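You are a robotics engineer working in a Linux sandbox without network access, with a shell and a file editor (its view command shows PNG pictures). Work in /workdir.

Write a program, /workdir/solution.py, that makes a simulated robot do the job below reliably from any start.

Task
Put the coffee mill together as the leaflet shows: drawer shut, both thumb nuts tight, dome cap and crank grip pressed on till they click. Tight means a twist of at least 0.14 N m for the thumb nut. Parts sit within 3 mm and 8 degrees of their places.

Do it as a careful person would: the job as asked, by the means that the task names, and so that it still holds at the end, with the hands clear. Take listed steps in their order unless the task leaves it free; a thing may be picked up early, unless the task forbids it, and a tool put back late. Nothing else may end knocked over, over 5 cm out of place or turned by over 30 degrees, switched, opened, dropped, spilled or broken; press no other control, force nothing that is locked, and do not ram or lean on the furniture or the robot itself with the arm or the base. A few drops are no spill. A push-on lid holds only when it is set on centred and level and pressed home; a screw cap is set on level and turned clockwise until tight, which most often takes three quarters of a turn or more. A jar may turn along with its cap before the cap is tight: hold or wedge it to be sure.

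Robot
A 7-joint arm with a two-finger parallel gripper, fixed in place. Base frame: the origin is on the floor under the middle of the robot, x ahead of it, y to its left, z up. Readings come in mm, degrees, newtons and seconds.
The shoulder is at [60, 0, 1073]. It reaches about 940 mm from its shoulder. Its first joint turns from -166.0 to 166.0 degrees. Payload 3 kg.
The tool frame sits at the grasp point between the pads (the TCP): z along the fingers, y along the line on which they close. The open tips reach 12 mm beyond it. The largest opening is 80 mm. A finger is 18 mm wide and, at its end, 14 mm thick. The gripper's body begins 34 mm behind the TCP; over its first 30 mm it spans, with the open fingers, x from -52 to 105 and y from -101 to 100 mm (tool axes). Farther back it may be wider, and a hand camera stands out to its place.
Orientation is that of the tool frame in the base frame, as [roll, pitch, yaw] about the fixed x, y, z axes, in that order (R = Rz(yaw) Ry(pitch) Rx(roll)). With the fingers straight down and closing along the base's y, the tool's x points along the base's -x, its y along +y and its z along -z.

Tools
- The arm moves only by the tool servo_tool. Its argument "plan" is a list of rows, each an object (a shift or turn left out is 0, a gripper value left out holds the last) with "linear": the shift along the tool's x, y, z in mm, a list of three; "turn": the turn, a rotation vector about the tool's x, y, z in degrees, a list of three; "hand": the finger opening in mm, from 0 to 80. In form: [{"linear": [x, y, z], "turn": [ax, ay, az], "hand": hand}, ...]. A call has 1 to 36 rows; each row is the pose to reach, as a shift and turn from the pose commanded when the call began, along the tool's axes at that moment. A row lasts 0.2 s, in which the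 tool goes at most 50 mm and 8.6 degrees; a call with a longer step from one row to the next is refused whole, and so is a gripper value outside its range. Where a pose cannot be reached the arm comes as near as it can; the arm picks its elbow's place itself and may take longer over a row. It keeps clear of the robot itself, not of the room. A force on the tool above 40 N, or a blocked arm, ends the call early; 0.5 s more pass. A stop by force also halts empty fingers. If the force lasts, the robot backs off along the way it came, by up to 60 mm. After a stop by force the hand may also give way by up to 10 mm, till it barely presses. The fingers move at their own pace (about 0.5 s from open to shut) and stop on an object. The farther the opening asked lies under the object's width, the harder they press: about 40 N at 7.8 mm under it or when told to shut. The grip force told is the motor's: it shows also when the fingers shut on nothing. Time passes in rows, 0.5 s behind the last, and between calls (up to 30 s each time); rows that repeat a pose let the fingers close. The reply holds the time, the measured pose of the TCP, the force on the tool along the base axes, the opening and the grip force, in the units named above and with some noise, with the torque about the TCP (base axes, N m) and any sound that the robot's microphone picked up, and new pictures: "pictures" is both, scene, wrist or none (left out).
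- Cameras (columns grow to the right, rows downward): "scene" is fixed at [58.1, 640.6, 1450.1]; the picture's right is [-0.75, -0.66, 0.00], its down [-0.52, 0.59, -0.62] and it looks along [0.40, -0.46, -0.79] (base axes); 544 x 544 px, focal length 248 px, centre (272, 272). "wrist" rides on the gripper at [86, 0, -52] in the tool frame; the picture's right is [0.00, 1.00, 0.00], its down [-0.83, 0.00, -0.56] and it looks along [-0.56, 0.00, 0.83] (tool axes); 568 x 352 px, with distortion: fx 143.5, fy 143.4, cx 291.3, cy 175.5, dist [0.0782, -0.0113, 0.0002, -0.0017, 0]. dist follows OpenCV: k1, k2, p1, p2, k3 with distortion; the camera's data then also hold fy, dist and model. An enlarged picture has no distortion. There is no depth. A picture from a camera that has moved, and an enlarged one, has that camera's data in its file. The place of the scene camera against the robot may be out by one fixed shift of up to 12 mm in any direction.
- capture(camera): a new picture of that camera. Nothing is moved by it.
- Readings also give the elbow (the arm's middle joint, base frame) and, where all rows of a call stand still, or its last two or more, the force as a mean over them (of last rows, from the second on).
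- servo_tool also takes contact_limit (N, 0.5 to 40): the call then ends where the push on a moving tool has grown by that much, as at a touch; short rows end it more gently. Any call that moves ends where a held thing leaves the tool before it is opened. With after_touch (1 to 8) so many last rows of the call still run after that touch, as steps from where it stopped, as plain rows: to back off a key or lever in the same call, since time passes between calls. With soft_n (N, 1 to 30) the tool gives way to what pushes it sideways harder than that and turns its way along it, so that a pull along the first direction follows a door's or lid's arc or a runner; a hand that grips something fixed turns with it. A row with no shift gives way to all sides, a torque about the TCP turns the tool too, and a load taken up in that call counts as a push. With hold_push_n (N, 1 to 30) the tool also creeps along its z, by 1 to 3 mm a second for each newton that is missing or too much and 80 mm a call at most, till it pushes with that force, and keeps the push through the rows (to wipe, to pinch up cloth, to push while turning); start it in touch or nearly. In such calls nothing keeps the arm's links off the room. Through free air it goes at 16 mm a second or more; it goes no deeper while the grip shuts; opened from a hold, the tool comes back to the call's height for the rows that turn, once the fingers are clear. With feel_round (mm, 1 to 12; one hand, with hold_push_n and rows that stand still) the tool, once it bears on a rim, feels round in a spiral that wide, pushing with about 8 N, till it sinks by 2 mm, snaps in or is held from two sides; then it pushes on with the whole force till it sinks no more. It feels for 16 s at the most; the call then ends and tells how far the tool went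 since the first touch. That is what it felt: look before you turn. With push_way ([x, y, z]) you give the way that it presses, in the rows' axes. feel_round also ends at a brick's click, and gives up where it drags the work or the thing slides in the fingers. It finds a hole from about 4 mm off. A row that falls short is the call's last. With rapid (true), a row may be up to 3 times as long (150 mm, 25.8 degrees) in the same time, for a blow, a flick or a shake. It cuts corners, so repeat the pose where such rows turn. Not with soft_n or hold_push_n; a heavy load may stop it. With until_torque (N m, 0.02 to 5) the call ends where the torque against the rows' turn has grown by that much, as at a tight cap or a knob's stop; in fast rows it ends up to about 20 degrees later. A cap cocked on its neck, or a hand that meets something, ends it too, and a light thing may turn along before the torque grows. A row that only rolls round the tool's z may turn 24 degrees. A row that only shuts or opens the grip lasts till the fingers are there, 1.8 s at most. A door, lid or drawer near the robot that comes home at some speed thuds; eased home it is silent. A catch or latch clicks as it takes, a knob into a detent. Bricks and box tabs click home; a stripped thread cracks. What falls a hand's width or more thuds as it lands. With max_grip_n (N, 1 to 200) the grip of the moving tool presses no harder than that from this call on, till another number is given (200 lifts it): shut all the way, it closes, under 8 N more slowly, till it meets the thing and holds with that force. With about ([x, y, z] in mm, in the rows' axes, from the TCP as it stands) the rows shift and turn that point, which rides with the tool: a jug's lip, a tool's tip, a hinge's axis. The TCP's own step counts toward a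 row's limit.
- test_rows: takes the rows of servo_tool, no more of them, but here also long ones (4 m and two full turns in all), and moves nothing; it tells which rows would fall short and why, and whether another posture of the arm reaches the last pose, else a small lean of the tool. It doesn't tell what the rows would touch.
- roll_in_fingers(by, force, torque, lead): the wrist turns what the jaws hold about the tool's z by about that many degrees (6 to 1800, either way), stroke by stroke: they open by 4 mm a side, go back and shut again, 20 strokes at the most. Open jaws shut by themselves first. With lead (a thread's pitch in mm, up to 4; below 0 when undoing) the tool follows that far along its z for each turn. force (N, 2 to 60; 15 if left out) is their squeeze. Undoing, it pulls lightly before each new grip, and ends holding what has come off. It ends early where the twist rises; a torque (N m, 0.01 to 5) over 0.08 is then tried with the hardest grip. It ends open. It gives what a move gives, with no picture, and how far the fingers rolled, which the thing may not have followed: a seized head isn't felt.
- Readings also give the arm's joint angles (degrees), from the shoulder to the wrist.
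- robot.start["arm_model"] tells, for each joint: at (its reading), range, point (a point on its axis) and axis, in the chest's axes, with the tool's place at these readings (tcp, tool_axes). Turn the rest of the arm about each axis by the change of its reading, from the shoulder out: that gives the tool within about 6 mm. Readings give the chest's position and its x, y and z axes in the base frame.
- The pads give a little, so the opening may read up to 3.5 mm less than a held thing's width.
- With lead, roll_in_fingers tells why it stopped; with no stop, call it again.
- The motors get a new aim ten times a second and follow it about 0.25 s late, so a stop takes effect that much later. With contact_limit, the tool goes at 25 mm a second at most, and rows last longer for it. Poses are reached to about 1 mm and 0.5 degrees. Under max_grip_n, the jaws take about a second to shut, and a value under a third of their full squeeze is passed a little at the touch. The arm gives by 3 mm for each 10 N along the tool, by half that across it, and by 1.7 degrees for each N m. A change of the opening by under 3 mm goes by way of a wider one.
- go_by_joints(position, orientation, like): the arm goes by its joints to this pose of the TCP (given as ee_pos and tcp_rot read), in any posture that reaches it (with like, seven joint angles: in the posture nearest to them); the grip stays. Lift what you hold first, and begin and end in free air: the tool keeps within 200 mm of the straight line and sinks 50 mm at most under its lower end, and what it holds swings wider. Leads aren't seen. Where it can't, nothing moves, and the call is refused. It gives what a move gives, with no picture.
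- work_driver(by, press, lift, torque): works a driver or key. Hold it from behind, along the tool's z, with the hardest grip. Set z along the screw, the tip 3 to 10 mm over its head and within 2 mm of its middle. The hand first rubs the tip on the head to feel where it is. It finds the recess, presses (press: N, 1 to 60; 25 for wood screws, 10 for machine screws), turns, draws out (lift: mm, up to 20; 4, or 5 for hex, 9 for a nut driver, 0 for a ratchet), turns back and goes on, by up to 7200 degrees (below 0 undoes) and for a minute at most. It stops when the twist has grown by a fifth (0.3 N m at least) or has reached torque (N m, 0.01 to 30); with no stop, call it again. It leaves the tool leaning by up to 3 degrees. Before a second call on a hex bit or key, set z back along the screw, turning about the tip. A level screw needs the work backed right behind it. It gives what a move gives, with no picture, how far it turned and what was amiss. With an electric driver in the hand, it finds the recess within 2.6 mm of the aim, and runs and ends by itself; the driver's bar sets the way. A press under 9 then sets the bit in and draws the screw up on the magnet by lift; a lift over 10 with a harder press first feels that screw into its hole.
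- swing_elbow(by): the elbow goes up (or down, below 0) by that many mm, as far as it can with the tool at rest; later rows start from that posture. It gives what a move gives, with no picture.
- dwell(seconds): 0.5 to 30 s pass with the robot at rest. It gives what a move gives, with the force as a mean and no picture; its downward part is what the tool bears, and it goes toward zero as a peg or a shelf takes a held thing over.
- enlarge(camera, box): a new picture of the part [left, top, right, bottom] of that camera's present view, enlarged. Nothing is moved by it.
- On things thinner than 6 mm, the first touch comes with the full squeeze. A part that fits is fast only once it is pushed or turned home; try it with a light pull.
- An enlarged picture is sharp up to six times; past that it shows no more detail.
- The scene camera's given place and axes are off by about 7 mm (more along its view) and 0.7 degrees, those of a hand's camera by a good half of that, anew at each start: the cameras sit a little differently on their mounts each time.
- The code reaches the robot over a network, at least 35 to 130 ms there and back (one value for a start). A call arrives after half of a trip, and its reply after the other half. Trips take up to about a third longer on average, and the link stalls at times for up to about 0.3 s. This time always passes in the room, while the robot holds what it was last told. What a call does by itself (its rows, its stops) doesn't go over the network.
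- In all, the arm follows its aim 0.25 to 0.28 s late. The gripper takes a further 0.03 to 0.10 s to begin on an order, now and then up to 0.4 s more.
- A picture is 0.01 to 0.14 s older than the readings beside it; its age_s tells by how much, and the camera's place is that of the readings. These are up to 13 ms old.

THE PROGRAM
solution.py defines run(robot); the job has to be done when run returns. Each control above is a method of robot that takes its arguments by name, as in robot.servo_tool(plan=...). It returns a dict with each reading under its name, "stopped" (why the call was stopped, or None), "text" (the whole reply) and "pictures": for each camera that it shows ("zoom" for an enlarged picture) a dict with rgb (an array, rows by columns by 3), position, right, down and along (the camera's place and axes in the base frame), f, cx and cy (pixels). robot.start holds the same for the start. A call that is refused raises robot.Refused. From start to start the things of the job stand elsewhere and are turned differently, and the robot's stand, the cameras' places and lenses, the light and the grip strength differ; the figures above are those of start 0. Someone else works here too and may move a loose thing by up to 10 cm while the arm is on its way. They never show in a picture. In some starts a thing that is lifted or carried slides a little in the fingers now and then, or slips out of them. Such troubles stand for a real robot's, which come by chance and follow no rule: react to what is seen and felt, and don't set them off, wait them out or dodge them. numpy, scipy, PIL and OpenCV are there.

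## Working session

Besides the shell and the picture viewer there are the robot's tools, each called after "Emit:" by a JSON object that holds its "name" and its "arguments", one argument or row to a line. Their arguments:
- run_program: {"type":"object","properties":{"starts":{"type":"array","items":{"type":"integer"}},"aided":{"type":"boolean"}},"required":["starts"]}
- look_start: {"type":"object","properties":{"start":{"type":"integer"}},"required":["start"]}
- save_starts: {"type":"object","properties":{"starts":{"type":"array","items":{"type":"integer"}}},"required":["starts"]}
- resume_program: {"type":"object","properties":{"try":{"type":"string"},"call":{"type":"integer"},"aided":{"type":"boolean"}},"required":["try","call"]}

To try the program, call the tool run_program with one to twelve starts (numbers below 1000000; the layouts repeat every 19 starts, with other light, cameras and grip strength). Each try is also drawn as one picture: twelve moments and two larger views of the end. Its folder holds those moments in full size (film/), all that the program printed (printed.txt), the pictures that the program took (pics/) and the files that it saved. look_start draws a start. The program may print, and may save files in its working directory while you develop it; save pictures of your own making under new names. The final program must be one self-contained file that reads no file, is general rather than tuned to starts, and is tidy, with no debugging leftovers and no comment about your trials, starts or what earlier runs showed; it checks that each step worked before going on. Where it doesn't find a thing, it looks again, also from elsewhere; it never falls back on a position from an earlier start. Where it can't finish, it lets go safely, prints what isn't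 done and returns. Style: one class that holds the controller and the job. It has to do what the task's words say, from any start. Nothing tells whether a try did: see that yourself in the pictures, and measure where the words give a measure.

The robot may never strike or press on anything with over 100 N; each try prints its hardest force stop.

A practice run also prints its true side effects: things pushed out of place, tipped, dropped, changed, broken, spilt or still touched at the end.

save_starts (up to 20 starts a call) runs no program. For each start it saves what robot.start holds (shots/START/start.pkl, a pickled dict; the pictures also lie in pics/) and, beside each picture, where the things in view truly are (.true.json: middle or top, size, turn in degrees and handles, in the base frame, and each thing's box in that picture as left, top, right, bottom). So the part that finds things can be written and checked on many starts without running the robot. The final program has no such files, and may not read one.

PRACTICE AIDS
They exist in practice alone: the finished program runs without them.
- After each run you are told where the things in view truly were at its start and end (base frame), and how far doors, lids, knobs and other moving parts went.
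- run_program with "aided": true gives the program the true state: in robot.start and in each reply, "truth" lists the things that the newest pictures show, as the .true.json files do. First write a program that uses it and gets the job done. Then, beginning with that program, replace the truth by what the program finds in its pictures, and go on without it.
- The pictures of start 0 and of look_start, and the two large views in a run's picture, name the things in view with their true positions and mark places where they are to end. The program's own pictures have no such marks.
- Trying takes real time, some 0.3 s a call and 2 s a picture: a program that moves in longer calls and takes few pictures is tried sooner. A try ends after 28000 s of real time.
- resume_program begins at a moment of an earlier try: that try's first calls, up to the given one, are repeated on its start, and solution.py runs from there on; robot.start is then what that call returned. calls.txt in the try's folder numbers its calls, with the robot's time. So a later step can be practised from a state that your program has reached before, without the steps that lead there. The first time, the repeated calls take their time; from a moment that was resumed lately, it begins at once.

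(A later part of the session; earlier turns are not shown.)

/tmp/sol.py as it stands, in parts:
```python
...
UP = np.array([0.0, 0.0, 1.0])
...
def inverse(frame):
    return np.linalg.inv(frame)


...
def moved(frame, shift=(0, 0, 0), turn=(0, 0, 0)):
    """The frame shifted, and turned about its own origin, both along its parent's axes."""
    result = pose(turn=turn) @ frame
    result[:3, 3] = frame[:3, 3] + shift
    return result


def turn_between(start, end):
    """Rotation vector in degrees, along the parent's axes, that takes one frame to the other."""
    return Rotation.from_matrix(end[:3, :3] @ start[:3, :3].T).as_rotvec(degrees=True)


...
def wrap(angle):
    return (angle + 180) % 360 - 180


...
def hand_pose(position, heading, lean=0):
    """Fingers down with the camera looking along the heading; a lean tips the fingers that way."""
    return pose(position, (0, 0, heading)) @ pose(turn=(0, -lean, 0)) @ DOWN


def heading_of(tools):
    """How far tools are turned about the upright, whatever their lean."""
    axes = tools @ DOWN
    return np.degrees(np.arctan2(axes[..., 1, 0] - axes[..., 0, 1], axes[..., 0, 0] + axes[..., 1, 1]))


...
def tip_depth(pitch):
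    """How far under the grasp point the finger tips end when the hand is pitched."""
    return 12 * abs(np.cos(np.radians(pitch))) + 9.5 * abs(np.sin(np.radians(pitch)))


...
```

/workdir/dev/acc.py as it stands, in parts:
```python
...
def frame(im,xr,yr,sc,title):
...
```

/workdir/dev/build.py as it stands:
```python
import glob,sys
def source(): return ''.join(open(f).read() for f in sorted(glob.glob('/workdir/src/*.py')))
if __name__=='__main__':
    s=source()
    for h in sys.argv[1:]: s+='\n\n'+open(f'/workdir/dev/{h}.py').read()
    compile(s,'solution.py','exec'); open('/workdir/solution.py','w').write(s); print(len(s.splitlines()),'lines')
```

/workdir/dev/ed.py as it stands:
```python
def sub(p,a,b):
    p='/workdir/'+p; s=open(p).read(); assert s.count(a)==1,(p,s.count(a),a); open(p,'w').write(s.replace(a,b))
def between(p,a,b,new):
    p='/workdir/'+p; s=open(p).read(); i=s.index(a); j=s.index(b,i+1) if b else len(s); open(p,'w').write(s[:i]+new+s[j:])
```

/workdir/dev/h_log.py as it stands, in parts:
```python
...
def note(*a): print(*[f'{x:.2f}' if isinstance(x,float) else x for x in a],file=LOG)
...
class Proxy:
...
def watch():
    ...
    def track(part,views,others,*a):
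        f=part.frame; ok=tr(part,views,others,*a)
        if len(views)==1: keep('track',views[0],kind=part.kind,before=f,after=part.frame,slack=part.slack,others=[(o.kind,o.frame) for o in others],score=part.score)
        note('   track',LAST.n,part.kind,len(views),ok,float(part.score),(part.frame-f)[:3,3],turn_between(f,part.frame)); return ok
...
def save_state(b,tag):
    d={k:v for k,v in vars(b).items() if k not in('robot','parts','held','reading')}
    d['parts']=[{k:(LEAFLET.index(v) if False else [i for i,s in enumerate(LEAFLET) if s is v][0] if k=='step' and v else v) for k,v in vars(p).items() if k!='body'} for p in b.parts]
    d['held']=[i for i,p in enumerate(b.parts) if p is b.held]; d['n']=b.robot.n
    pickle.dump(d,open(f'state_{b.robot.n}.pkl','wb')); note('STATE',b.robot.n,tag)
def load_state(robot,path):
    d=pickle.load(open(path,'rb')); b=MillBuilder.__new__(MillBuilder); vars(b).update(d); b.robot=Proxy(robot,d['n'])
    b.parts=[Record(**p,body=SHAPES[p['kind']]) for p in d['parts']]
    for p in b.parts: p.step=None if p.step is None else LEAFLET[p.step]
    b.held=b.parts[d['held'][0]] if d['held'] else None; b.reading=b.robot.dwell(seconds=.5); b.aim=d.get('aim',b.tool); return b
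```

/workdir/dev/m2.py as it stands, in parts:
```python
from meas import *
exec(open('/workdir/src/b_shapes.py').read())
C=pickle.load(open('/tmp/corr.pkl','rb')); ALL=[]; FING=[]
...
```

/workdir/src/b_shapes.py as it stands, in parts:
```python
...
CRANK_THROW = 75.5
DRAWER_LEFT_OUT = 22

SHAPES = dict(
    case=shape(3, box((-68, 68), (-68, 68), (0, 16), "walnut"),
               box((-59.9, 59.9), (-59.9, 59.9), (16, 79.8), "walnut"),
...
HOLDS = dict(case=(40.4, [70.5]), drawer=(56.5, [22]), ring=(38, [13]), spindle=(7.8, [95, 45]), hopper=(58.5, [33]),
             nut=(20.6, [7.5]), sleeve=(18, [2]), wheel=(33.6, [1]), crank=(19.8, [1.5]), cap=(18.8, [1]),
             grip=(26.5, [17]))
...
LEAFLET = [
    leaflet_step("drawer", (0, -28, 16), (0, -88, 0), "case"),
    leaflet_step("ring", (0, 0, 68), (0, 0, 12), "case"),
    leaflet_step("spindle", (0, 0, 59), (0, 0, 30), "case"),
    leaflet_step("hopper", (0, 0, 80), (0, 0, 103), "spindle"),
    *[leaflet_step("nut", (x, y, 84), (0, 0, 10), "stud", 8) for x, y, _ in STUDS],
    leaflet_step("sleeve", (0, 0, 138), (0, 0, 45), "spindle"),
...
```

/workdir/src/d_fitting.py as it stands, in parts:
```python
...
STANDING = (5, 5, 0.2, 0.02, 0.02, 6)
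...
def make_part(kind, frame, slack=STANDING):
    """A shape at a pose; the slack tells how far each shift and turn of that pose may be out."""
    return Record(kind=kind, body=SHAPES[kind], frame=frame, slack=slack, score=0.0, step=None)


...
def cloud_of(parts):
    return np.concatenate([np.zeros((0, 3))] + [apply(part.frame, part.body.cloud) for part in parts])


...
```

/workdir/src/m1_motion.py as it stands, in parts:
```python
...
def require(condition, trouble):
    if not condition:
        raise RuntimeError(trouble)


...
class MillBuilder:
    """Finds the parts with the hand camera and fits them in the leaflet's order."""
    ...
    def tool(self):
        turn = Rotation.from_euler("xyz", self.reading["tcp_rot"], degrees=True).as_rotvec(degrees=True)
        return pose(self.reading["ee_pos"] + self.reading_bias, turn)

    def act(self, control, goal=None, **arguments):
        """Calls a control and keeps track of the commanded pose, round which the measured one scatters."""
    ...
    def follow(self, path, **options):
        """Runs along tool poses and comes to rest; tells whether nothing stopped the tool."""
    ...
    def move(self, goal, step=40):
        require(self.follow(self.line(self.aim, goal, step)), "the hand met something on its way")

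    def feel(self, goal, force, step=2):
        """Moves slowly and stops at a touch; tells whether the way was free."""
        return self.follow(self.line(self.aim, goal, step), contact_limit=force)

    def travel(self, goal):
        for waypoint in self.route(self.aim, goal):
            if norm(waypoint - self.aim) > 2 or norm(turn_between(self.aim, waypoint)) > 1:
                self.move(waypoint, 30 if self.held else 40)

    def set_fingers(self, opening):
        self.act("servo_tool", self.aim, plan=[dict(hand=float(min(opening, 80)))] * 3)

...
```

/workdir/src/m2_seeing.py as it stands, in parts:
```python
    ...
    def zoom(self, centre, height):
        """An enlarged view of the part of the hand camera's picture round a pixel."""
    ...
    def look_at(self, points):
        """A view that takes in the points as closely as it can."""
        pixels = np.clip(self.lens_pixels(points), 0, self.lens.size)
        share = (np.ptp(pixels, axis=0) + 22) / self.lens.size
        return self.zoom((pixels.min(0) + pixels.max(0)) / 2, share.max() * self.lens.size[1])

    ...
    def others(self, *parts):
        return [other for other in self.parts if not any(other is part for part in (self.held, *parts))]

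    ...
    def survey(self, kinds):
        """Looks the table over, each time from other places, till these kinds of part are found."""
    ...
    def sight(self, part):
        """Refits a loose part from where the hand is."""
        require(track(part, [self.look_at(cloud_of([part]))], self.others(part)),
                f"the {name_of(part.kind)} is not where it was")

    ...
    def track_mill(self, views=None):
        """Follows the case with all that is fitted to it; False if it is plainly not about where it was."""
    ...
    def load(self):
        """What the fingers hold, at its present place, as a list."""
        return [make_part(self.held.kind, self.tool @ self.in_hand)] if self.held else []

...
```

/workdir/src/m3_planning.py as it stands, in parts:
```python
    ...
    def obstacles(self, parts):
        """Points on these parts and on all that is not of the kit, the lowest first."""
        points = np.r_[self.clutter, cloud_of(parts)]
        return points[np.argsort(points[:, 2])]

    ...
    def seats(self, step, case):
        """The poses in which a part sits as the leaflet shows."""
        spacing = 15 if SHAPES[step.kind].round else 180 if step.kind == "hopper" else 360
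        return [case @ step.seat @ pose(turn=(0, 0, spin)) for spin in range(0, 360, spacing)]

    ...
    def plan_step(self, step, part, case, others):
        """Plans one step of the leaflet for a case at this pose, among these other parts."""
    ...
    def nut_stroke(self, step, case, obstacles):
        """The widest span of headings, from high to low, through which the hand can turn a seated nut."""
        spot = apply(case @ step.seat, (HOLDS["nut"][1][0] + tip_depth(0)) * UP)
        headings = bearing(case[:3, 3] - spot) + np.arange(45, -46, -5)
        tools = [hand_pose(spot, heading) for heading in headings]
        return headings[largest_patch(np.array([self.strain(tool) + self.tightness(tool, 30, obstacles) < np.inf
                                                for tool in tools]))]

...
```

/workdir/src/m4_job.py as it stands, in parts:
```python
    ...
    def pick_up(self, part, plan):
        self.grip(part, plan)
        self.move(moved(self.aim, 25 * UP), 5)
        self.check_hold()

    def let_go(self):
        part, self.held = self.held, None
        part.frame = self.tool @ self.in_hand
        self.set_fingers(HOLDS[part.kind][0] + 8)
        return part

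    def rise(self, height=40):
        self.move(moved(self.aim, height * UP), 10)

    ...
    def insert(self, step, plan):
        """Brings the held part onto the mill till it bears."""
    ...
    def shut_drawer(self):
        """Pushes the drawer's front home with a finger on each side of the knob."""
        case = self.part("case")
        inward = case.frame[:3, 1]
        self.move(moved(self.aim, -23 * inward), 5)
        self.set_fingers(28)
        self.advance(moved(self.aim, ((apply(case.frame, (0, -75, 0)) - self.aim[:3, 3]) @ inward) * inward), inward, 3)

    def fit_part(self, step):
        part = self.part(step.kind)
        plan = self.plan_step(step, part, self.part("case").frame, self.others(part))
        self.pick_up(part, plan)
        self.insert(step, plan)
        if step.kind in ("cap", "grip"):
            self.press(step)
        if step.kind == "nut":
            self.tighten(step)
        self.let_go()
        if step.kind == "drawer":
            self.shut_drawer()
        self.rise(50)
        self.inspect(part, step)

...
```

Emit:
{"name": "resume_program", "arguments": {
  "try": "018_start9",
  "call": 423,
  "aided": true
}}

```text
start 9: the program ran to its end; ended at 698 s after 43 calls; force stops 0; side effects: cm nut0 is still touched; picture: runs/019_start9/film.png
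truly, at the start (base frame, mm): coffee mill case middle [516.0, 429.0, 787.0], turned -61.0 degrees; burr ring middle [264.0, 534.0, 750.0], turned 137.0 degrees; mill spindle middle [482.0, 606.0, 807.0], turned -35.0 degrees; bean hopper middle [644.0, 290.0, 769.0], turned 81.0 degrees; spindle sleeve middle [186.0, 497.0, 746.0], turned 96.0 degrees; setting wheel middle [264.0, 666.0, 744.0], turned 135.0 degrees; mill crank middle [444.0, 290.0, 750.0], turned 49.0 degrees; mill drawer middle [306.0, 407.0, 758.0], turned -123.0 degrees; thumb nut middle [558.0, 209.0, 749.0], turned -50.0 degrees; thumb nut middle [411.0, 340.0, 749.0], turned 173.0 degrees; dome cap middle [321.0, 592.0, 748.0], turned 82.0 degrees; crank grip middle [347.0, 525.0, 759.0], turned -66.0 degrees
truly, at the end (base frame, mm): coffee mill case middle [517.0, 431.0, 787.0], turned -82.0 degrees; burr ring middle [518.0, 431.0, 818.0], turned 116.0 degrees; mill spindle middle [517.0, 431.0, 861.0], turned -41.0 degrees; bean hopper middle [518.0, 431.0, 849.0], turned 99.0 degrees; spindle sleeve middle [186.0, 497.0, 746.0], turned 96.0 degrees; setting wheel middle [264.0, 666.0, 744.0], turned 135.0 degrees; mill crank middle [444.0, 290.0, 750.0], turned 49.0 degrees; mill drawer middle [490.0, 428.0, 774.0], turned -82.0 degrees; thumb nut middle [569.0, 391.0, 833.0], turned -74.0 degrees; thumb nut middle [369.0, 416.0, 749.0], turned -180.0 degrees; dome cap middle [321.0, 592.0, 748.0], turned 82.0 degrees; crank grip middle [347.0, 525.0, 759.0], turned -66.0 degrees; leaflet middle [758.0, 482.0, 888.0], turned -45.0 degrees; parts block middle [420.0, 613.0, 747.0], turned -35.0 degrees
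 (' nut', [569.0, 391.0, 833.0], 55.0)]
6.8 129.0 [568.0, 392.3, 845.7] 32.0 None {'fingers rolled': 60.0, 'strokes': 1} [('case', [517.0, 431.0, 787.0], -82.0), (' nut', [569.0, 391.0, 833.0], -6.0)]
6.9 130.0 [568.0, 392.6, 844.5] 32.0 None {'fingers rolled': 60.0, 'strokes': 1} [('case', [517.0, 431.0, 787.0], -82.0), (' nut', [569.0, 391.0, 833.0], -65.0)]
7.9 129.0 [567.7, 393.9, 845.2] 32.1 None {'fingers rolled': 60.0, 'strokes': 1} [('case', [517.0, 431.0, 787.0], -82.0), (' nut', [569.0, 391.0, 833.0], -70.0)]
clock: 670.9
ee_pos: [567.7, 393.9, 845.2]
tcp_rot: [-179.9, 0.2, -50.8]
ft_force: [-0.3, 0.1, -0.2]
mean force: [-0.09, -0.39, 0.01]
moment: [-0.03, -0.02, 0.0]
opening: 32.1
finger_force: 0.0
joint angles: [12.4, 37.2, 27.4, 105.4, -23.7, 43.0, -76.6]
elbow: [292.2, 91.2, 1280.9]
chest position: [-0.0, -0.2, 1073.1]
chest axes: [[1.0, 0.0, 0.0], [0.0, 1.0, 0.0], [0.0, 0.0, 1.0]]
fingers rolled: 60.0
strokes: 1
-171.0 0.03 [1.4, -3.3, 0.6]  [('case', [518.0, 431.0, 787.0], -82.0), (' nut', [570.0, 392.0, 833.0], -70.0)]
-171.7 0.02 [2.2, -4.8, 0.0]  [('case', [518.0, 431.0, 787.0], -82.0), (' nut', [570.0, 392.0, 833.0], -70.0)]
-172.2 0.06 [-0.6, -4.8, 1.1]  [('case', [518.0, 431.0, 787.0], -82.0), (' nut', [570.0, 392.0, 833.0], -70.0)]
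-172.9 0.1 [-0.7, -2.7, 0.5]  [('case', [518.0, 431.0, 787.0], -82.0), (' nut', [570.0, 392.0, 833.0], -70.0)]
-173.6 0.11 [0.0, -3.8, 0.6]  [('case', [518.0, 431.0, 787.0], -82.0), (' nut', [570.0, 392.0, 833.0], -70.0)]
-174.3 0.08 [1.3, -2.6, -0.2]  [('case', [518.0, 431.0, 787.0], -82.0), (' nut', [570.0, 392.0, 833.0], -71.0)]
-175.1 -0.03 [-0.2, -1.9, 0.2]  [('case', [518.0, 431.0, 787.0], -82.0), (' nut', [570.0, 392.0, 833.0], -71.0)]
-175.6 0.12 [3.7, 0.6, -0.5]  [('case', [518.0, 431.0, 787.0], -82.0), (' nut', [570.0, 392.0, 833.0], -71.0)]
-176.6 0.07 [3.0, -0.1, 1.4]  [('case', [518.0, 431.0, 787.0], -82.0), (' nut', [570.0, 392.0, 833.0], -72.0)]
-177.0 0.07 [2.5, -2.6, 0.1]  [('case', [518.0, 431.0, 787.0], -82.0), (' nut', [570.0, 392.0, 833.0], -72.0)]
-177.9 0.13 [1.9, 0.1, -1.5]  [('case', [518.0, 431.0, 787.0], -82.0), (' nut', [570.0, 392.0, 833.0], -73.0)]
-178.5 0.08 [3.0, -3.6, -1.0]  [('case', [517.0, 431.0, 787.0], -82.0), (' nut', [569.0, 391.0, 833.0], -73.0)]
-179.1 0.01 [1.2, -3.5, 0.7]  [('case', [517.0, 431.0, 787.0], -82.0), (' nut', [569.0, 391.0, 833.0], -74.0)]
-180.0 0.1 [3.2, -0.6, -1.9]  [('case', [517.0, 431.0, 787.0], -82.0), (' nut', [569.0, 391.0, 833.0], -74.0)]
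```

```bash
cd /workdir && cat > dev/h_b.py <<'E'
def run(robot):
    watch(); b=load_state(robot,'/workdir/runs/016_start9/state_283.pkl'); b.held=None; b.aim=b.tool; T=b.tool
    def tr():
        b.zoom(b.lens.size/2,300); return [t['yaw'] for t in b.robot.truth if t['name'] in('thumb nut','coffee mill case') and t['centre'][2]>760]
    b.set_fingers(0); b.move(moved(T,turn=-90*UP)); b.set_fingers(28); b.move(T); b.set_fingers(0);  b.move(moved(T,turn=-20*UP))
    for k in range(23):
        b.follow([moved(b.aim,turn=-3*UP)]); r=b.reading; m=[b.act('dwell',b.aim,seconds=.5)['moment'][2] for _ in range(4)]
        print(heading_of(b.tool).round(1),r['finger_force'],r['opening'],r['moment'][2],m,r['ft_force'],b.sounds,tr())
E
python3 dev/build.py h_log h_b
```

```text
1492 lines
```

Emit:
{"name": "resume_program", "arguments": {
  "try": "018_start9",
  "call": 423,
  "aided": true
}}

```text
start 9: the program ran to its end; ended at 782 s after 145 calls; force stops 0; side effects: cm nut0 is still touched; picture: runs/020_start9/film.png
truly, at the start (base frame, mm): coffee mill case middle [516.0, 429.0, 787.0], turned -61.0 degrees; burr ring middle [264.0, 534.0, 750.0], turned 137.0 degrees; mill spindle middle [482.0, 606.0, 807.0], turned -35.0 degrees; bean hopper middle [644.0, 290.0, 769.0], turned 81.0 degrees; spindle sleeve middle [186.0, 497.0, 746.0], turned 96.0 degrees; setting wheel middle [264.0, 666.0, 744.0], turned 135.0 degrees; mill crank middle [444.0, 290.0, 750.0], turned 49.0 degrees; mill drawer middle [306.0, 407.0, 758.0], turned -123.0 degrees; thumb nut middle [558.0, 209.0, 749.0], turned -50.0 degrees; thumb nut middle [411.0, 340.0, 749.0], turned 173.0 degrees; dome cap middle [321.0, 592.0, 748.0], turned 82.0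 degrees; crank grip middle [347.0, 525.0, 759.0], turned -66.0 degrees
truly, at the end (base frame, mm): coffee mill case middle [516.0, 430.0, 787.0], turned -83.0 degrees; burr ring middle [517.0, 431.0, 819.0], turned 115.0 degrees; mill spindle middle [516.0, 430.0, 861.0], turned -43.0 degrees; bean hopper middle [516.0, 431.0, 849.0], turned 97.0 degrees; spindle sleeve middle [186.0, 497.0, 746.0], turned 96.0 degrees; setting wheel middle [264.0, 666.0, 744.0], turned 135.0 degrees; mill crank middle [444.0, 290.0, 750.0], turned 49.0 degrees; mill drawer middle [489.0, 428.0, 774.0], turned -83.0 degrees; thumb nut middle [567.0, 390.0, 833.0], turned -65.0 degrees; thumb nut middle [369.0, 416.0, 749.0], turned -180.0 degrees; dome cap middle [321.0, 592.0, 748.0], turned 82.0 degrees; crank grip middle [347.0, 525.0, 759.0], turned -66.0 degrees; leaflet middle [758.0, 482.0, 888.0], turned -45.0 degrees; parts block middle [420.0, 613.0, 747.0], turned -35.0 degrees
166.4 40.2 19.5 0.05 [-0.04, 0.0, -0.01, -0.04] [-1.5, -4.1, -0.3]  [-82.0, 0.0]
163.3 40.0 19.5 0.02 [-0.01, -0.01, 0.02, -0.03] [-0.9, -4.5, -1.0]  [-82.0, -3.0]
160.5 39.9 19.5 0.01 [0.01, 0.02, 0.0, -0.01] [-1.9, -3.2, -0.4]  [-82.0, -5.0]
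157.3 39.8 19.5 -0.02 [0.01, 0.0, -0.02, 0.02] [2.9, -3.2, 0.5]  [-82.0, -9.0]
154.2 40.0 19.5 -0.01 [0.01, 0.02, -0.03, 0.01] [1.7, -3.0, -0.9]  [-82.0, -12.0]
151.3 40.6 19.5 0.0 [-0.05, -0.03, -0.02, -0.02] [0.3, -2.1, 0.3]  [-82.0, -15.0]
148.4 40.4 19.5 -0.01 [-0.01, -0.02, -0.02, -0.02] [0.3, 0.4, -0.1]  [-82.0, -17.0]
145.5 40.0 19.5 0.01 [-0.04, -0.03, -0.02, 0.01] [0.7, 0.7, -1.2]  [-82.0, -20.0]
142.4 40.4 19.5 0.05 [0.03, 0.0, -0.01, -0.02] [2.5, 1.8, 0.4]  [-82.0, -24.0]
139.5 40.2 19.5 -0.03 [0.01, 0.01, 0.02, 0.01] [2.8, 1.7, -0.9]  [-82.0, -26.0]
136.3 40.1 19.5 0.0 [0.03, 0.01, -0.05, -0.02] [3.2, -0.5, -0.8]  [-83.0, -30.0]
133.3 40.0 19.5 -0.03 [0.03, 0.03, -0.01, 0.03] [2.7, -1.7, -2.8]  [-83.0, -33.0]
130.3 39.8 19.5 0.0 [0.0, 0.04, 0.02, 0.01] [1.6, -0.9, -2.0]  [-83.0, -36.0]
127.3 39.5 19.5 -0.03 [0.03, -0.01, -0.03, -0.01] [3.0, -2.0, -3.6]  [-83.0, -39.0]
124.3 39.8 19.5 0.04 [0.03, 0.02, 0.02, 0.02] [3.4, -2.3, -2.5]  [-83.0, -42.0]
121.4 40.4 19.5 0.05 [0.03, -0.02, 0.0, 0.02] [1.6, -2.8, -3.8]  [-83.0, -44.0]
118.7 40.1 19.5 0.02 [0.02, 0.02, 0.0, 0.04] [2.3, -2.8, -3.3]  [-83.0, -47.0]
115.5 39.7 19.5 0.0 [-0.01, -0.03, 0.02, 0.03] [2.7, -1.2, -3.0]  [-83.0, -50.0]
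112.6 39.9 19.5 0.01 [0.08, 0.02, 0.05, 0.02] [3.4, -1.8, -3.1]  [-83.0, -53.0]
109.5 40.2 19.5 0.04 [0.04, 0.05, 0.02, 0.01] [1.8, -2.1, -1.9]  [-83.0, -56.0]
106.4 40.0 19.5 0.04 [0.03, 0.02, 0.03, 0.04] [2.4, -2.5, 0.3]  [-83.0, -59.0]
103.5 40.1 19.5 0.08 [0.05, 0.03, 0.03, 0.06] [2.9, -2.3, -1.0]  [-84.0, -62.0]
100.4 39.8 19.5 0.07 [0.07, 0.0, 0.04, 0.03] [1.9, -2.4, -1.0]  [-83.0, -65.0]
```

```bash
cd /workdir && cat > dev/h_b.py <<'E'
def run(robot):
    watch(); b=load_state(robot,'/workdir/runs/016_start9/state_283.pkl'); b.held=None; b.aim=b.tool; T=b.tool
    def tr():
        b.zoom(b.lens.size/2,300); return [t['yaw'] for t in b.robot.truth if t['name'] in('thumb nut','coffee mill case') and t['centre'][2]>760]
    b.set_fingers(0); b.move(moved(T,turn=-90*UP)); b.set_fingers(28); b.move(T); b.set_fingers(0);  b.move(moved(T,turn=-80*UP)); b.set_fingers(28); b.move(T); b.set_fingers(0)
    for k in range(22):
        b.follow([moved(b.aim,turn=-4*UP)]); r=b.reading; m=[b.act('dwell',b.aim,seconds=.5)['moment'][2] for _ in range(3)]
        print(heading_of(b.tool).round(1),r['moment'][2],m,b.sounds,tr())
E
python3 dev/build.py h_log h_b
```

```text
1492 lines
```

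Emit:
{"name": "resume_program", "arguments": {
  "try": "018_start9",
  "call": 423,
  "aided": true
}}

```text
start 9: the program ran to its end; ended at 757 s after 120 calls; force stops 0; side effects: cm nut0 is still touched; picture: runs/021_start9/film.png
truly, at the start (base frame, mm): coffee mill case middle [516.0, 429.0, 787.0], turned -61.0 degrees; burr ring middle [264.0, 534.0, 750.0], turned 137.0 degrees; mill spindle middle [482.0, 606.0, 807.0], turned -35.0 degrees; bean hopper middle [644.0, 290.0, 769.0], turned 81.0 degrees; spindle sleeve middle [186.0, 497.0, 746.0], turned 96.0 degrees; setting wheel middle [264.0, 666.0, 744.0], turned 135.0 degrees; mill crank middle [444.0, 290.0, 750.0], turned 49.0 degrees; mill drawer middle [306.0, 407.0, 758.0], turned -123.0 degrees; thumb nut middle [558.0, 209.0, 749.0], turned -50.0 degrees; thumb nut middle [411.0, 340.0, 749.0], turned 173.0 degrees; dome cap middle [321.0, 592.0, 748.0], turned 82.0 degrees; crank grip middle [347.0, 525.0, 759.0], turned -66.0 degrees
truly, at the end (base frame, mm): coffee mill case middle [518.0, 427.0, 787.0], turned -86.0 degrees; burr ring middle [518.0, 427.0, 818.0], turned 112.0 degrees; mill spindle middle [518.0, 427.0, 861.0], turned -46.0 degrees; bean hopper middle [518.0, 427.0, 849.0], turned 94.0 degrees; spindle sleeve middle [186.0, 497.0, 746.0], turned 96.0 degrees; setting wheel middle [264.0, 666.0, 744.0], turned 135.0 degrees; mill crank middle [444.0, 290.0, 750.0], turned 49.0 degrees; mill drawer middle [490.0, 426.0, 774.0], turned -86.0 degrees; thumb nut middle [567.0, 384.0, 833.0], turned -91.0 degrees; thumb nut middle [369.0, 416.0, 749.0], turned -180.0 degrees; dome cap middle [321.0, 592.0, 748.0], turned 82.0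 degrees; crank grip middle [347.0, 525.0, 759.0], turned -66.0 degrees; leaflet middle [758.0, 482.0, 888.0], turned -45.0 degrees; parts block middle [420.0, 613.0, 747.0], turned -35.0 degrees
-174.4 0.06 [0.03, 0.06, 0.06]  [-83.0, -60.0]
-178.4 0.04 [0.05, -0.02, -0.01]  [-83.0, -64.0]
177.8 0.02 [0.09, 0.05, 0.04]  [-83.0, -68.0]
173.8 0.12 [0.02, 0.01, 0.03]  [-83.0, -72.0]
169.8 0.18 [0.1, 0.06, 0.09]  [-83.0, -76.0]
165.7 0.24 [0.04, 0.04, 0.12]  [-83.0, -80.0]
161.6 0.24 [0.14, 0.06, 0.06]  [-83.0, -82.0]
157.8 0.13 [0.05, 0.01, -0.02]  [-84.0, -82.0]
153.7 0.03 [-0.01, -0.12, -0.02]  [-84.0, -82.0]
149.5 0.08 [-0.04, -0.02, -0.09]  [-84.0, -82.0]
145.7 0.01 [-0.05, -0.01, -0.08]  [-84.0, -82.0]
141.6 0.18 [0.08, 0.02, 0.05]  [-84.0, -83.0]
137.6 0.28 [0.13, 0.0, 0.06]  [-85.0, -84.0]
133.9 0.32 [0.16, 0.01, 0.14]  [-85.0, -87.0]
130.0 0.26 [0.05, 0.08, 0.16]  [-85.0, -89.0]
125.9 0.17 [0.15, 0.21, 0.12]  [-85.0, -90.0]
121.7 0.13 [0.06, 0.03, 0.06]  [-85.0, -90.0]
117.7 0.21 [0.09, 0.06, -0.01]  [-85.0, -90.0]
113.6 0.05 [-0.05, -0.1, -0.04]  [-85.0, -90.0]
109.6 0.01 [-0.08, -0.03, -0.08]  [-85.0, -90.0]
105.7 0.15 [-0.08, -0.07, -0.09]  [-86.0, -90.0]
101.7 0.12 [-0.05, 0.01, 0.09]  [-86.0, -91.0]
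```

```bash
cd /workdir
python3 - <<'E'
import sys; sys.path.insert(0,'/workdir/dev')
from ed import *
sub('src/b_shapes.py','"stud", 8) for','"stud", 6) for')
sub('src/b_shapes.py','DRAWER_LEFT_OUT = 22\n','DRAWER_LEFT_OUT = 22\nTHREAD_PITCH = 1\nNUT_TORQUE = 0.21\n')
sub('src/d_fitting.py','score=0.0, step=None)','score=0.0, step=None, turned=0)')
between('src/m4_job.py','    def fit_part',None,'''    def twist(self, angle, step, **options):
        """Turns the upright tool about its own axis; tells whether nothing stopped it."""
        angles = np.linspace(0, angle, int(abs(angle) / step) + 2)[1:]
        return self.follow([moved(self.aim, turn=turn * UP) for turn in angles], **options)

    def tighten(self, nut):
        """Runs a nut down in quick light strokes, then turns it slowly till it has twice borne the torque."""
        case, step, width = self.part("case"), nut.step, HOLDS["nut"][0]
        headings = self.nut_stroke(step, case.frame, self.obstacles(self.others(nut)))
        require(len(headings) > 3, "there is no room to turn the thumb nut")
        span, height, borne = headings[0] - headings[-1], HOLDS["nut"][1][0] + tip_depth(0), 0

        def stroke_start():
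            return hand_pose(nut.frame[:3, 3] + height * UP, headings[0])

        self.set_fingers(width + 9)
        self.travel(moved(stroke_start(), 30 * UP))
        while borne < 2:
            to_go = step.proud - nut.turned / 360 * THREAD_PITCH
            require(to_go > -4, "the thumb nut does not get tight")
            nut.frame[2, 3] = (case.frame @ step.seat)[2, 3] + max(0, to_go)
            self.sight(nut)
            require(self.feel(stroke_start(), 4, 3), "something is in the way to the thumb nut")
            if to_go > 0.6:
                self.set_fingers(width - 3.5)
                self.twist(-span, 23)
            else:
                self.set_fingers(0)
                strain = np.mean([self.act("dwell", self.aim, seconds=0.5)["moment"][2] for _ in range(3)])
                self.twist(-span, 2.7, until_torque=float(max(0.1, NUT_TORQUE - strain)))
            turned = wrap(headings[0] - heading_of(self.tool))
            borne = (borne if turned < 30 else 0) + 1 if "torque" in str(self.reading["stopped"]) else 0
            nut.turned += turned
            self.note("stroke", to_go, turned, borne, self.reading["moment"][2], self.reading["finger_force"])
            self.set_fingers(width + 9)
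            require(self.twist(turned, 23), "the hand met something on its way")
        self.rise(40)

    def fit_part(self, step):
        part = self.part(step.kind)
        plan = self.plan_step(step, part, self.part("case").frame, self.others(part))
        self.pick_up(part, plan)
        self.insert(step, plan)
        if step.kind in ("cap", "grip"):
            self.press(step)
        self.finish(step)

    def finish(self, step):
        part = self.let_go()
        part.step = step
        if step.kind == "drawer":
            self.shut_drawer()
        self.rise(50)
        if step.kind == "nut":
            self.tighten(part)
        self.inspect(part, step)

    def inspect(self, part, step):
        if step.kind != "hopper":
            require(self.track_mill(), "the mill is not where it was")
        seat = min(self.seats(step, self.part("case").frame), key=lambda seat: norm(turn_between(seat, part.frame)))
        part.frame, part.slack = seat, (0.5, 0.5, 3, 2, 2, 4) if step.entry[2] else STANDING
        seen = track(part, [self.look_at(cloud_of([part]))], self.others(part), 0.5)
        self.note("inspect", step.kind, seen, part.score, (inverse(seat) @ part.frame)[:3, 3], turn_between(seat, part.frame))
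        part.frame = moved(seat, (part.frame - seat)[:3, 3] * (1, 1, 0), turn_between(seat, part.frame) * UP)
''')
sub('dev/h_log.py',"    for p in b.parts: p.step=","    for p in b.parts: vars(p).setdefault('turned',0); p.step=")
E
cat > dev/h_b.py <<'E'
def run(robot):
    watch(); b=load_state(robot,'/workdir/runs/016_start9/state_283.pkl')
    def press(b,step):
        save_state(b,'press'); b.sounds=''; z=(b.part('case').frame@step.seat)[2,3]; out=[]
        for k in range(30):
            b.act('servo_tool',plan=[dict(linear=(b.tool[:3,:3].T@(-UP)).tolist())]*3); f=b.reading['mean force'][2]
            out.append((float((b.load()[0].frame[2,3]-z).round(1)),round(f),b.reading.get('heard','')))
            if f>33 or b.reading['stopped']: break
        print(step.kind,out); b.move(moved(b.tool,0*UP)); b.act('servo_tool',plan=[dict(linear=(b.tool[:3,:3].T@UP*f*.3).tolist())]*3); print(b.reading['ft_force'])
    MillBuilder.press=press
    try:
        b.finish(LEAFLET[4])
        for step in LEAFLET[5:]:
            save_state(b,step.kind)
            try: b.fit_part(step)
            except RuntimeError as e:
                print(e); assert not b.held; b.rise(); b.survey([step.kind]); b.fit_part(step)
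    except Exception as e: note(traceback.format_exc()); print(repr(e))
E
python3 dev/build.py h_log h_b; cat > dev/sh.sh <<'E'
#!/bin/bash
grep -E "${2:-^[a-zA-Z]|row |HEARD|False}" /workdir/runs/$1/log.txt | sed 's/; the commanded.*\(got\|one\)//; s/servo_tool//; s/.contact_limit.: //; s/ q [-0-9 ]*/ /' | cut -c1-${3:-170}
E
chmod +x dev/sh.sh
```

```text
1547 lines
```

Emit:
{"name": "resume_program", "arguments": {
  "try": "016_start9",
  "call": 283,
  "aided": true
}}

```text
start 9: the program ran to its end; ended at 1221 s after 628 calls; force stops 0; side effects: none; picture: runs/022_start9/film.png
truly, at the start (base frame, mm): coffee mill case middle [516.0, 429.0, 787.0], turned -61.0 degrees; burr ring middle [264.0, 534.0, 750.0], turned 137.0 degrees; mill spindle middle [482.0, 606.0, 807.0], turned -35.0 degrees; bean hopper middle [644.0, 290.0, 769.0], turned 81.0 degrees; spindle sleeve middle [186.0, 497.0, 746.0], turned 96.0 degrees; setting wheel middle [264.0, 666.0, 744.0], turned 135.0 degrees; mill crank middle [444.0, 290.0, 750.0], turned 49.0 degrees; mill drawer middle [306.0, 407.0, 758.0], turned -123.0 degrees; thumb nut middle [558.0, 209.0, 749.0], turned -50.0 degrees; thumb nut middle [411.0, 340.0, 749.0], turned 173.0 degrees; dome cap middle [321.0, 592.0, 748.0], turned 82.0 degrees; crank grip middle [347.0, 525.0, 759.0], turned -66.0 degrees
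truly, at the end (base frame, mm): coffee mill case middle [514.0, 427.0, 787.0], turned -84.0 degrees; burr ring middle [515.0, 428.0, 818.0], turned 112.0 degrees; mill spindle middle [515.0, 427.0, 861.0], turned -43.0 degrees; bean hopper middle [515.0, 428.0, 849.0], turned 96.0 degrees; setting wheel middle [515.0, 426.0, 895.0], turned 112.0 degrees; mill crank middle [519.0, 389.0, 907.0], turned -84.0 degrees; mill drawer middle [487.0, 425.0, 774.0], turned -84.0 degrees; thumb nut middle [565.0, 386.0, 833.0], turned -77.0 degrees; thumb nut middle [464.0, 468.0, 833.0], turned -106.0 degrees; dome cap middle [515.0, 426.0, 924.0], turned 58.0 degrees; crank grip middle [523.0, 351.0, 919.0], turned -88.0 degrees; leaflet middle [758.0, 482.0, 888.0], turned -45.0 degrees; parts block middle [420.0, 613.0, 747.0], turned -35.0 degrees
cap [(1.7, 3, ''), (1.5, 7, ''), (1.5, 7, ''), (1.5, 8, ''), (0.6, 9, 'snap'), (0.6, 12, ''), (0.5, 13, ''), (0.5, 16, ''), (0.5, 17, ''), (0.5, 19, ''), (0.5, 21, ''), (0.5, 22, ''), (0.1, 24, ''), (-1.1, 25, ''), (-1.4, 25, ''), (-1.6, 26, ''), (-1.7, 28, ''), (-1.8, 31, ''), (-1.8, 30, ''), (-1.8, 32, ''), (-1.8, 35, '')]
[-0.1, 0.7, 17.6]
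grip [(5.2, 4, ''), (4.8, 5, ''), (1.6, 2, ''), (0.5, 0, ''), (-0.7, 0, ''), (-1.6, 0, ''), (-1.5, 0, ''), (-2.4, 1, ''), (-3.2, 1, ''), (-3.9, 2, ''), (-4.4, 4, 'snap'), (-4.9, 4, ''), (-5.1, 6, ''), (-5.4, 8, ''), (-5.9, 9, ''), (-6.2, 10, ''), (-6.9, 11, ''), (-7.0, 11, ''), (-8.0, 12, ''), (-9.0, 13, ''), (-9.3, 13, ''), (-9.4, 16, ''), (-9.6, 16, ''), (-10.3, 17, ''), (-10.6, 18, ''), (-11.1, 20, ''), (-11.6, 21, ''), (-11.5, 22, ''), (-11.6, 22, ''), (-11.8, 23, '')]
[1.0, -8.6, 14.1]
```

```bash
cd /workdir; dev/sh.sh 022_start9 | grep -vE "^stroke [1-5]"
```

```text
stroke 6.00 90.39 0 0.00 15.40
stroke 0.98 90.29 0 -0.02 15.50
stroke 0.73 90.19 0 0.00 11.70
stroke 0.48 89.99 0 0.01 40.40
stroke 0.23 90.09 0 0.03 40.10
  447  35 {'until_torque': 0.22666666666666666} 603.50 [567.0, 385.2, 843.7] F [-0.9, -1.9, 0.1] M -0.09 o 19.50 row 5: the torque grew by the amount asked 
stroke -0.02 10.69 1 -0.09 40.10
  456  35 {'until_torque': 0.27} 614.40 [567.5, 385.0, 844.0] F [0.5, 1.3, 0.5] M 0.05 o 19.50 row 5: the torque grew by the amount asked 
stroke -0.05 11.69 2 0.05 40.20
inspect nut True 0.73 [0.33 0.53 0.32] [-0.02  0.14 -0.  ]
STATE 461 nut
  484  12 {5} 652.50 [466.0, 466.7, 849.3] F [-3.0, -1.1, 1.0] M 0.01 o 19.50 row 8: TOUCH 
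  485  7 {5} 653.70 [466.0, 466.7, 849.3] F [-0.7, 0.3, 0.5] M -0.01 o 19.50 row 3: TOUCH 
short nut 6.18 [-0.86 -0.84  0.  ]
stroke 6.00 65.20 0 -0.01 15.10
stroke 0.92 65.50 0 -0.03 14.90
stroke 0.74 65.50 0 -0.02 15.50
stroke 0.56 64.90 0 -0.01 40.00
stroke 0.38 65.00 0 -0.03 40.10
stroke 0.20 64.80 0 0.03 39.60
  705  26 {'until_torque': 0.18666666666666665} 942.00 [464.2, 467.7, 843.1] F [-1.2, -1.3, 0.6] M -0.09 o 19.80 row 14: the torque grew by the amount asked 
stroke 0.02 34.90 1 -0.09 39.80
  714  26 {'until_torque': 0.20666666666666667} 952.40 [463.5, 468.1, 843.7] F [-1.1, -1.2, 0.6] M -0.11 o 19.60 row 3: the torque grew by the amount asked 
stroke -0.08 6.30 2 -0.11 40.40
inspect nut True 0.73 [ 0.47 -0.46 -0.43] [ 0.42 -0.37  0.  ]
STATE 719 sleeve
  741  35 {5} 996.30 [515.5, 426.5, 891.7] F [0.1, 0.8, 0.0] M -0.02 o 17.00 row 35: TOUCH 
short sleeve -0.08 [-0.86  0.23  0.  ]
inspect sleeve True 0.86 [0.36 0.26 0.15] [0.18 0.44 0.  ]
STATE 745 wheel
  770  27 {5} 1033.10 [514.4, 427.4, 934.3] F [2.2, -0.9, 0.1] M -0.02 o 32.80 row 5: TOUCH 
  771  24 {5} 1038.70 [514.6, 427.3, 903.6] F [0.7, -1.1, -1.0] M 0.00 o 32.80 row 24: TOUCH 
short wheel 0.39 [-1.28  1.24  0.  ]
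inspect wheel True 0.79 [0.63 0.34 0.53] [-0.27 -0.13 -0.03]
STATE 775 crank
  798  21 {5} 1077.40 [514.7, 428.9, 913.2] F [0.5, -0.2, 1.1] M -0.01 o 19.20 row 21: TOUCH 
short crank 0.42 [-0.52  1.08  0.  ]
inspect crank True 0.58 [-0.48 -0.   -2.1 ] [-0.23  0.74  0.  ]
STATE 802 cap
  823  10 {5} 1109.40 [514.8, 427.9, 930.4] F [0.7, -0.2, 1.6] M 0.01 o 17.90 row 10: TOUCH 
  824  4 {5} 1110.80 [516.1, 428.3, 930.7] F [-0.6, -0.6, 1.4] M -0.02 o 17.90 row 4: TOUCH 
short cap 1.82 [0.68 0.25 0.  ]
STATE 824 press
  829  3  1117.20 [516.0, 428.2, 929.5] F [-2.2, -2.7, 8.8] M -0.01 o 17.90 HEARD snap
inspect cap True 0.67 [-0.86 -0.46  1.46] [ 0.07  0.38 -0.08]
STATE 851 grip
  874  14 {5} 1174.30 [520.7, 352.4, 941.1] F [-0.2, -0.3, 0.8] M 0.00 o 25.80 row 11: TOUCH HEARD pop
  875  7 {5} 1175.70 [521.4, 352.6, 939.9] F [0.2, -2.6, 4.2] M 0.01 o 25.80 row 4: TOUCH 
short grip 5.74 [-3.09  0.2   0.  ]
STATE 875 press
  886  3  1189.60 [520.4, 352.9, 929.8] F [0.3, -0.1, 3.3] M 0.03 o 25.60 HEARD snap
inspect grip True 0.73 [ 0.27  0.85 -4.62] [4.34 0.61 0.25]
```

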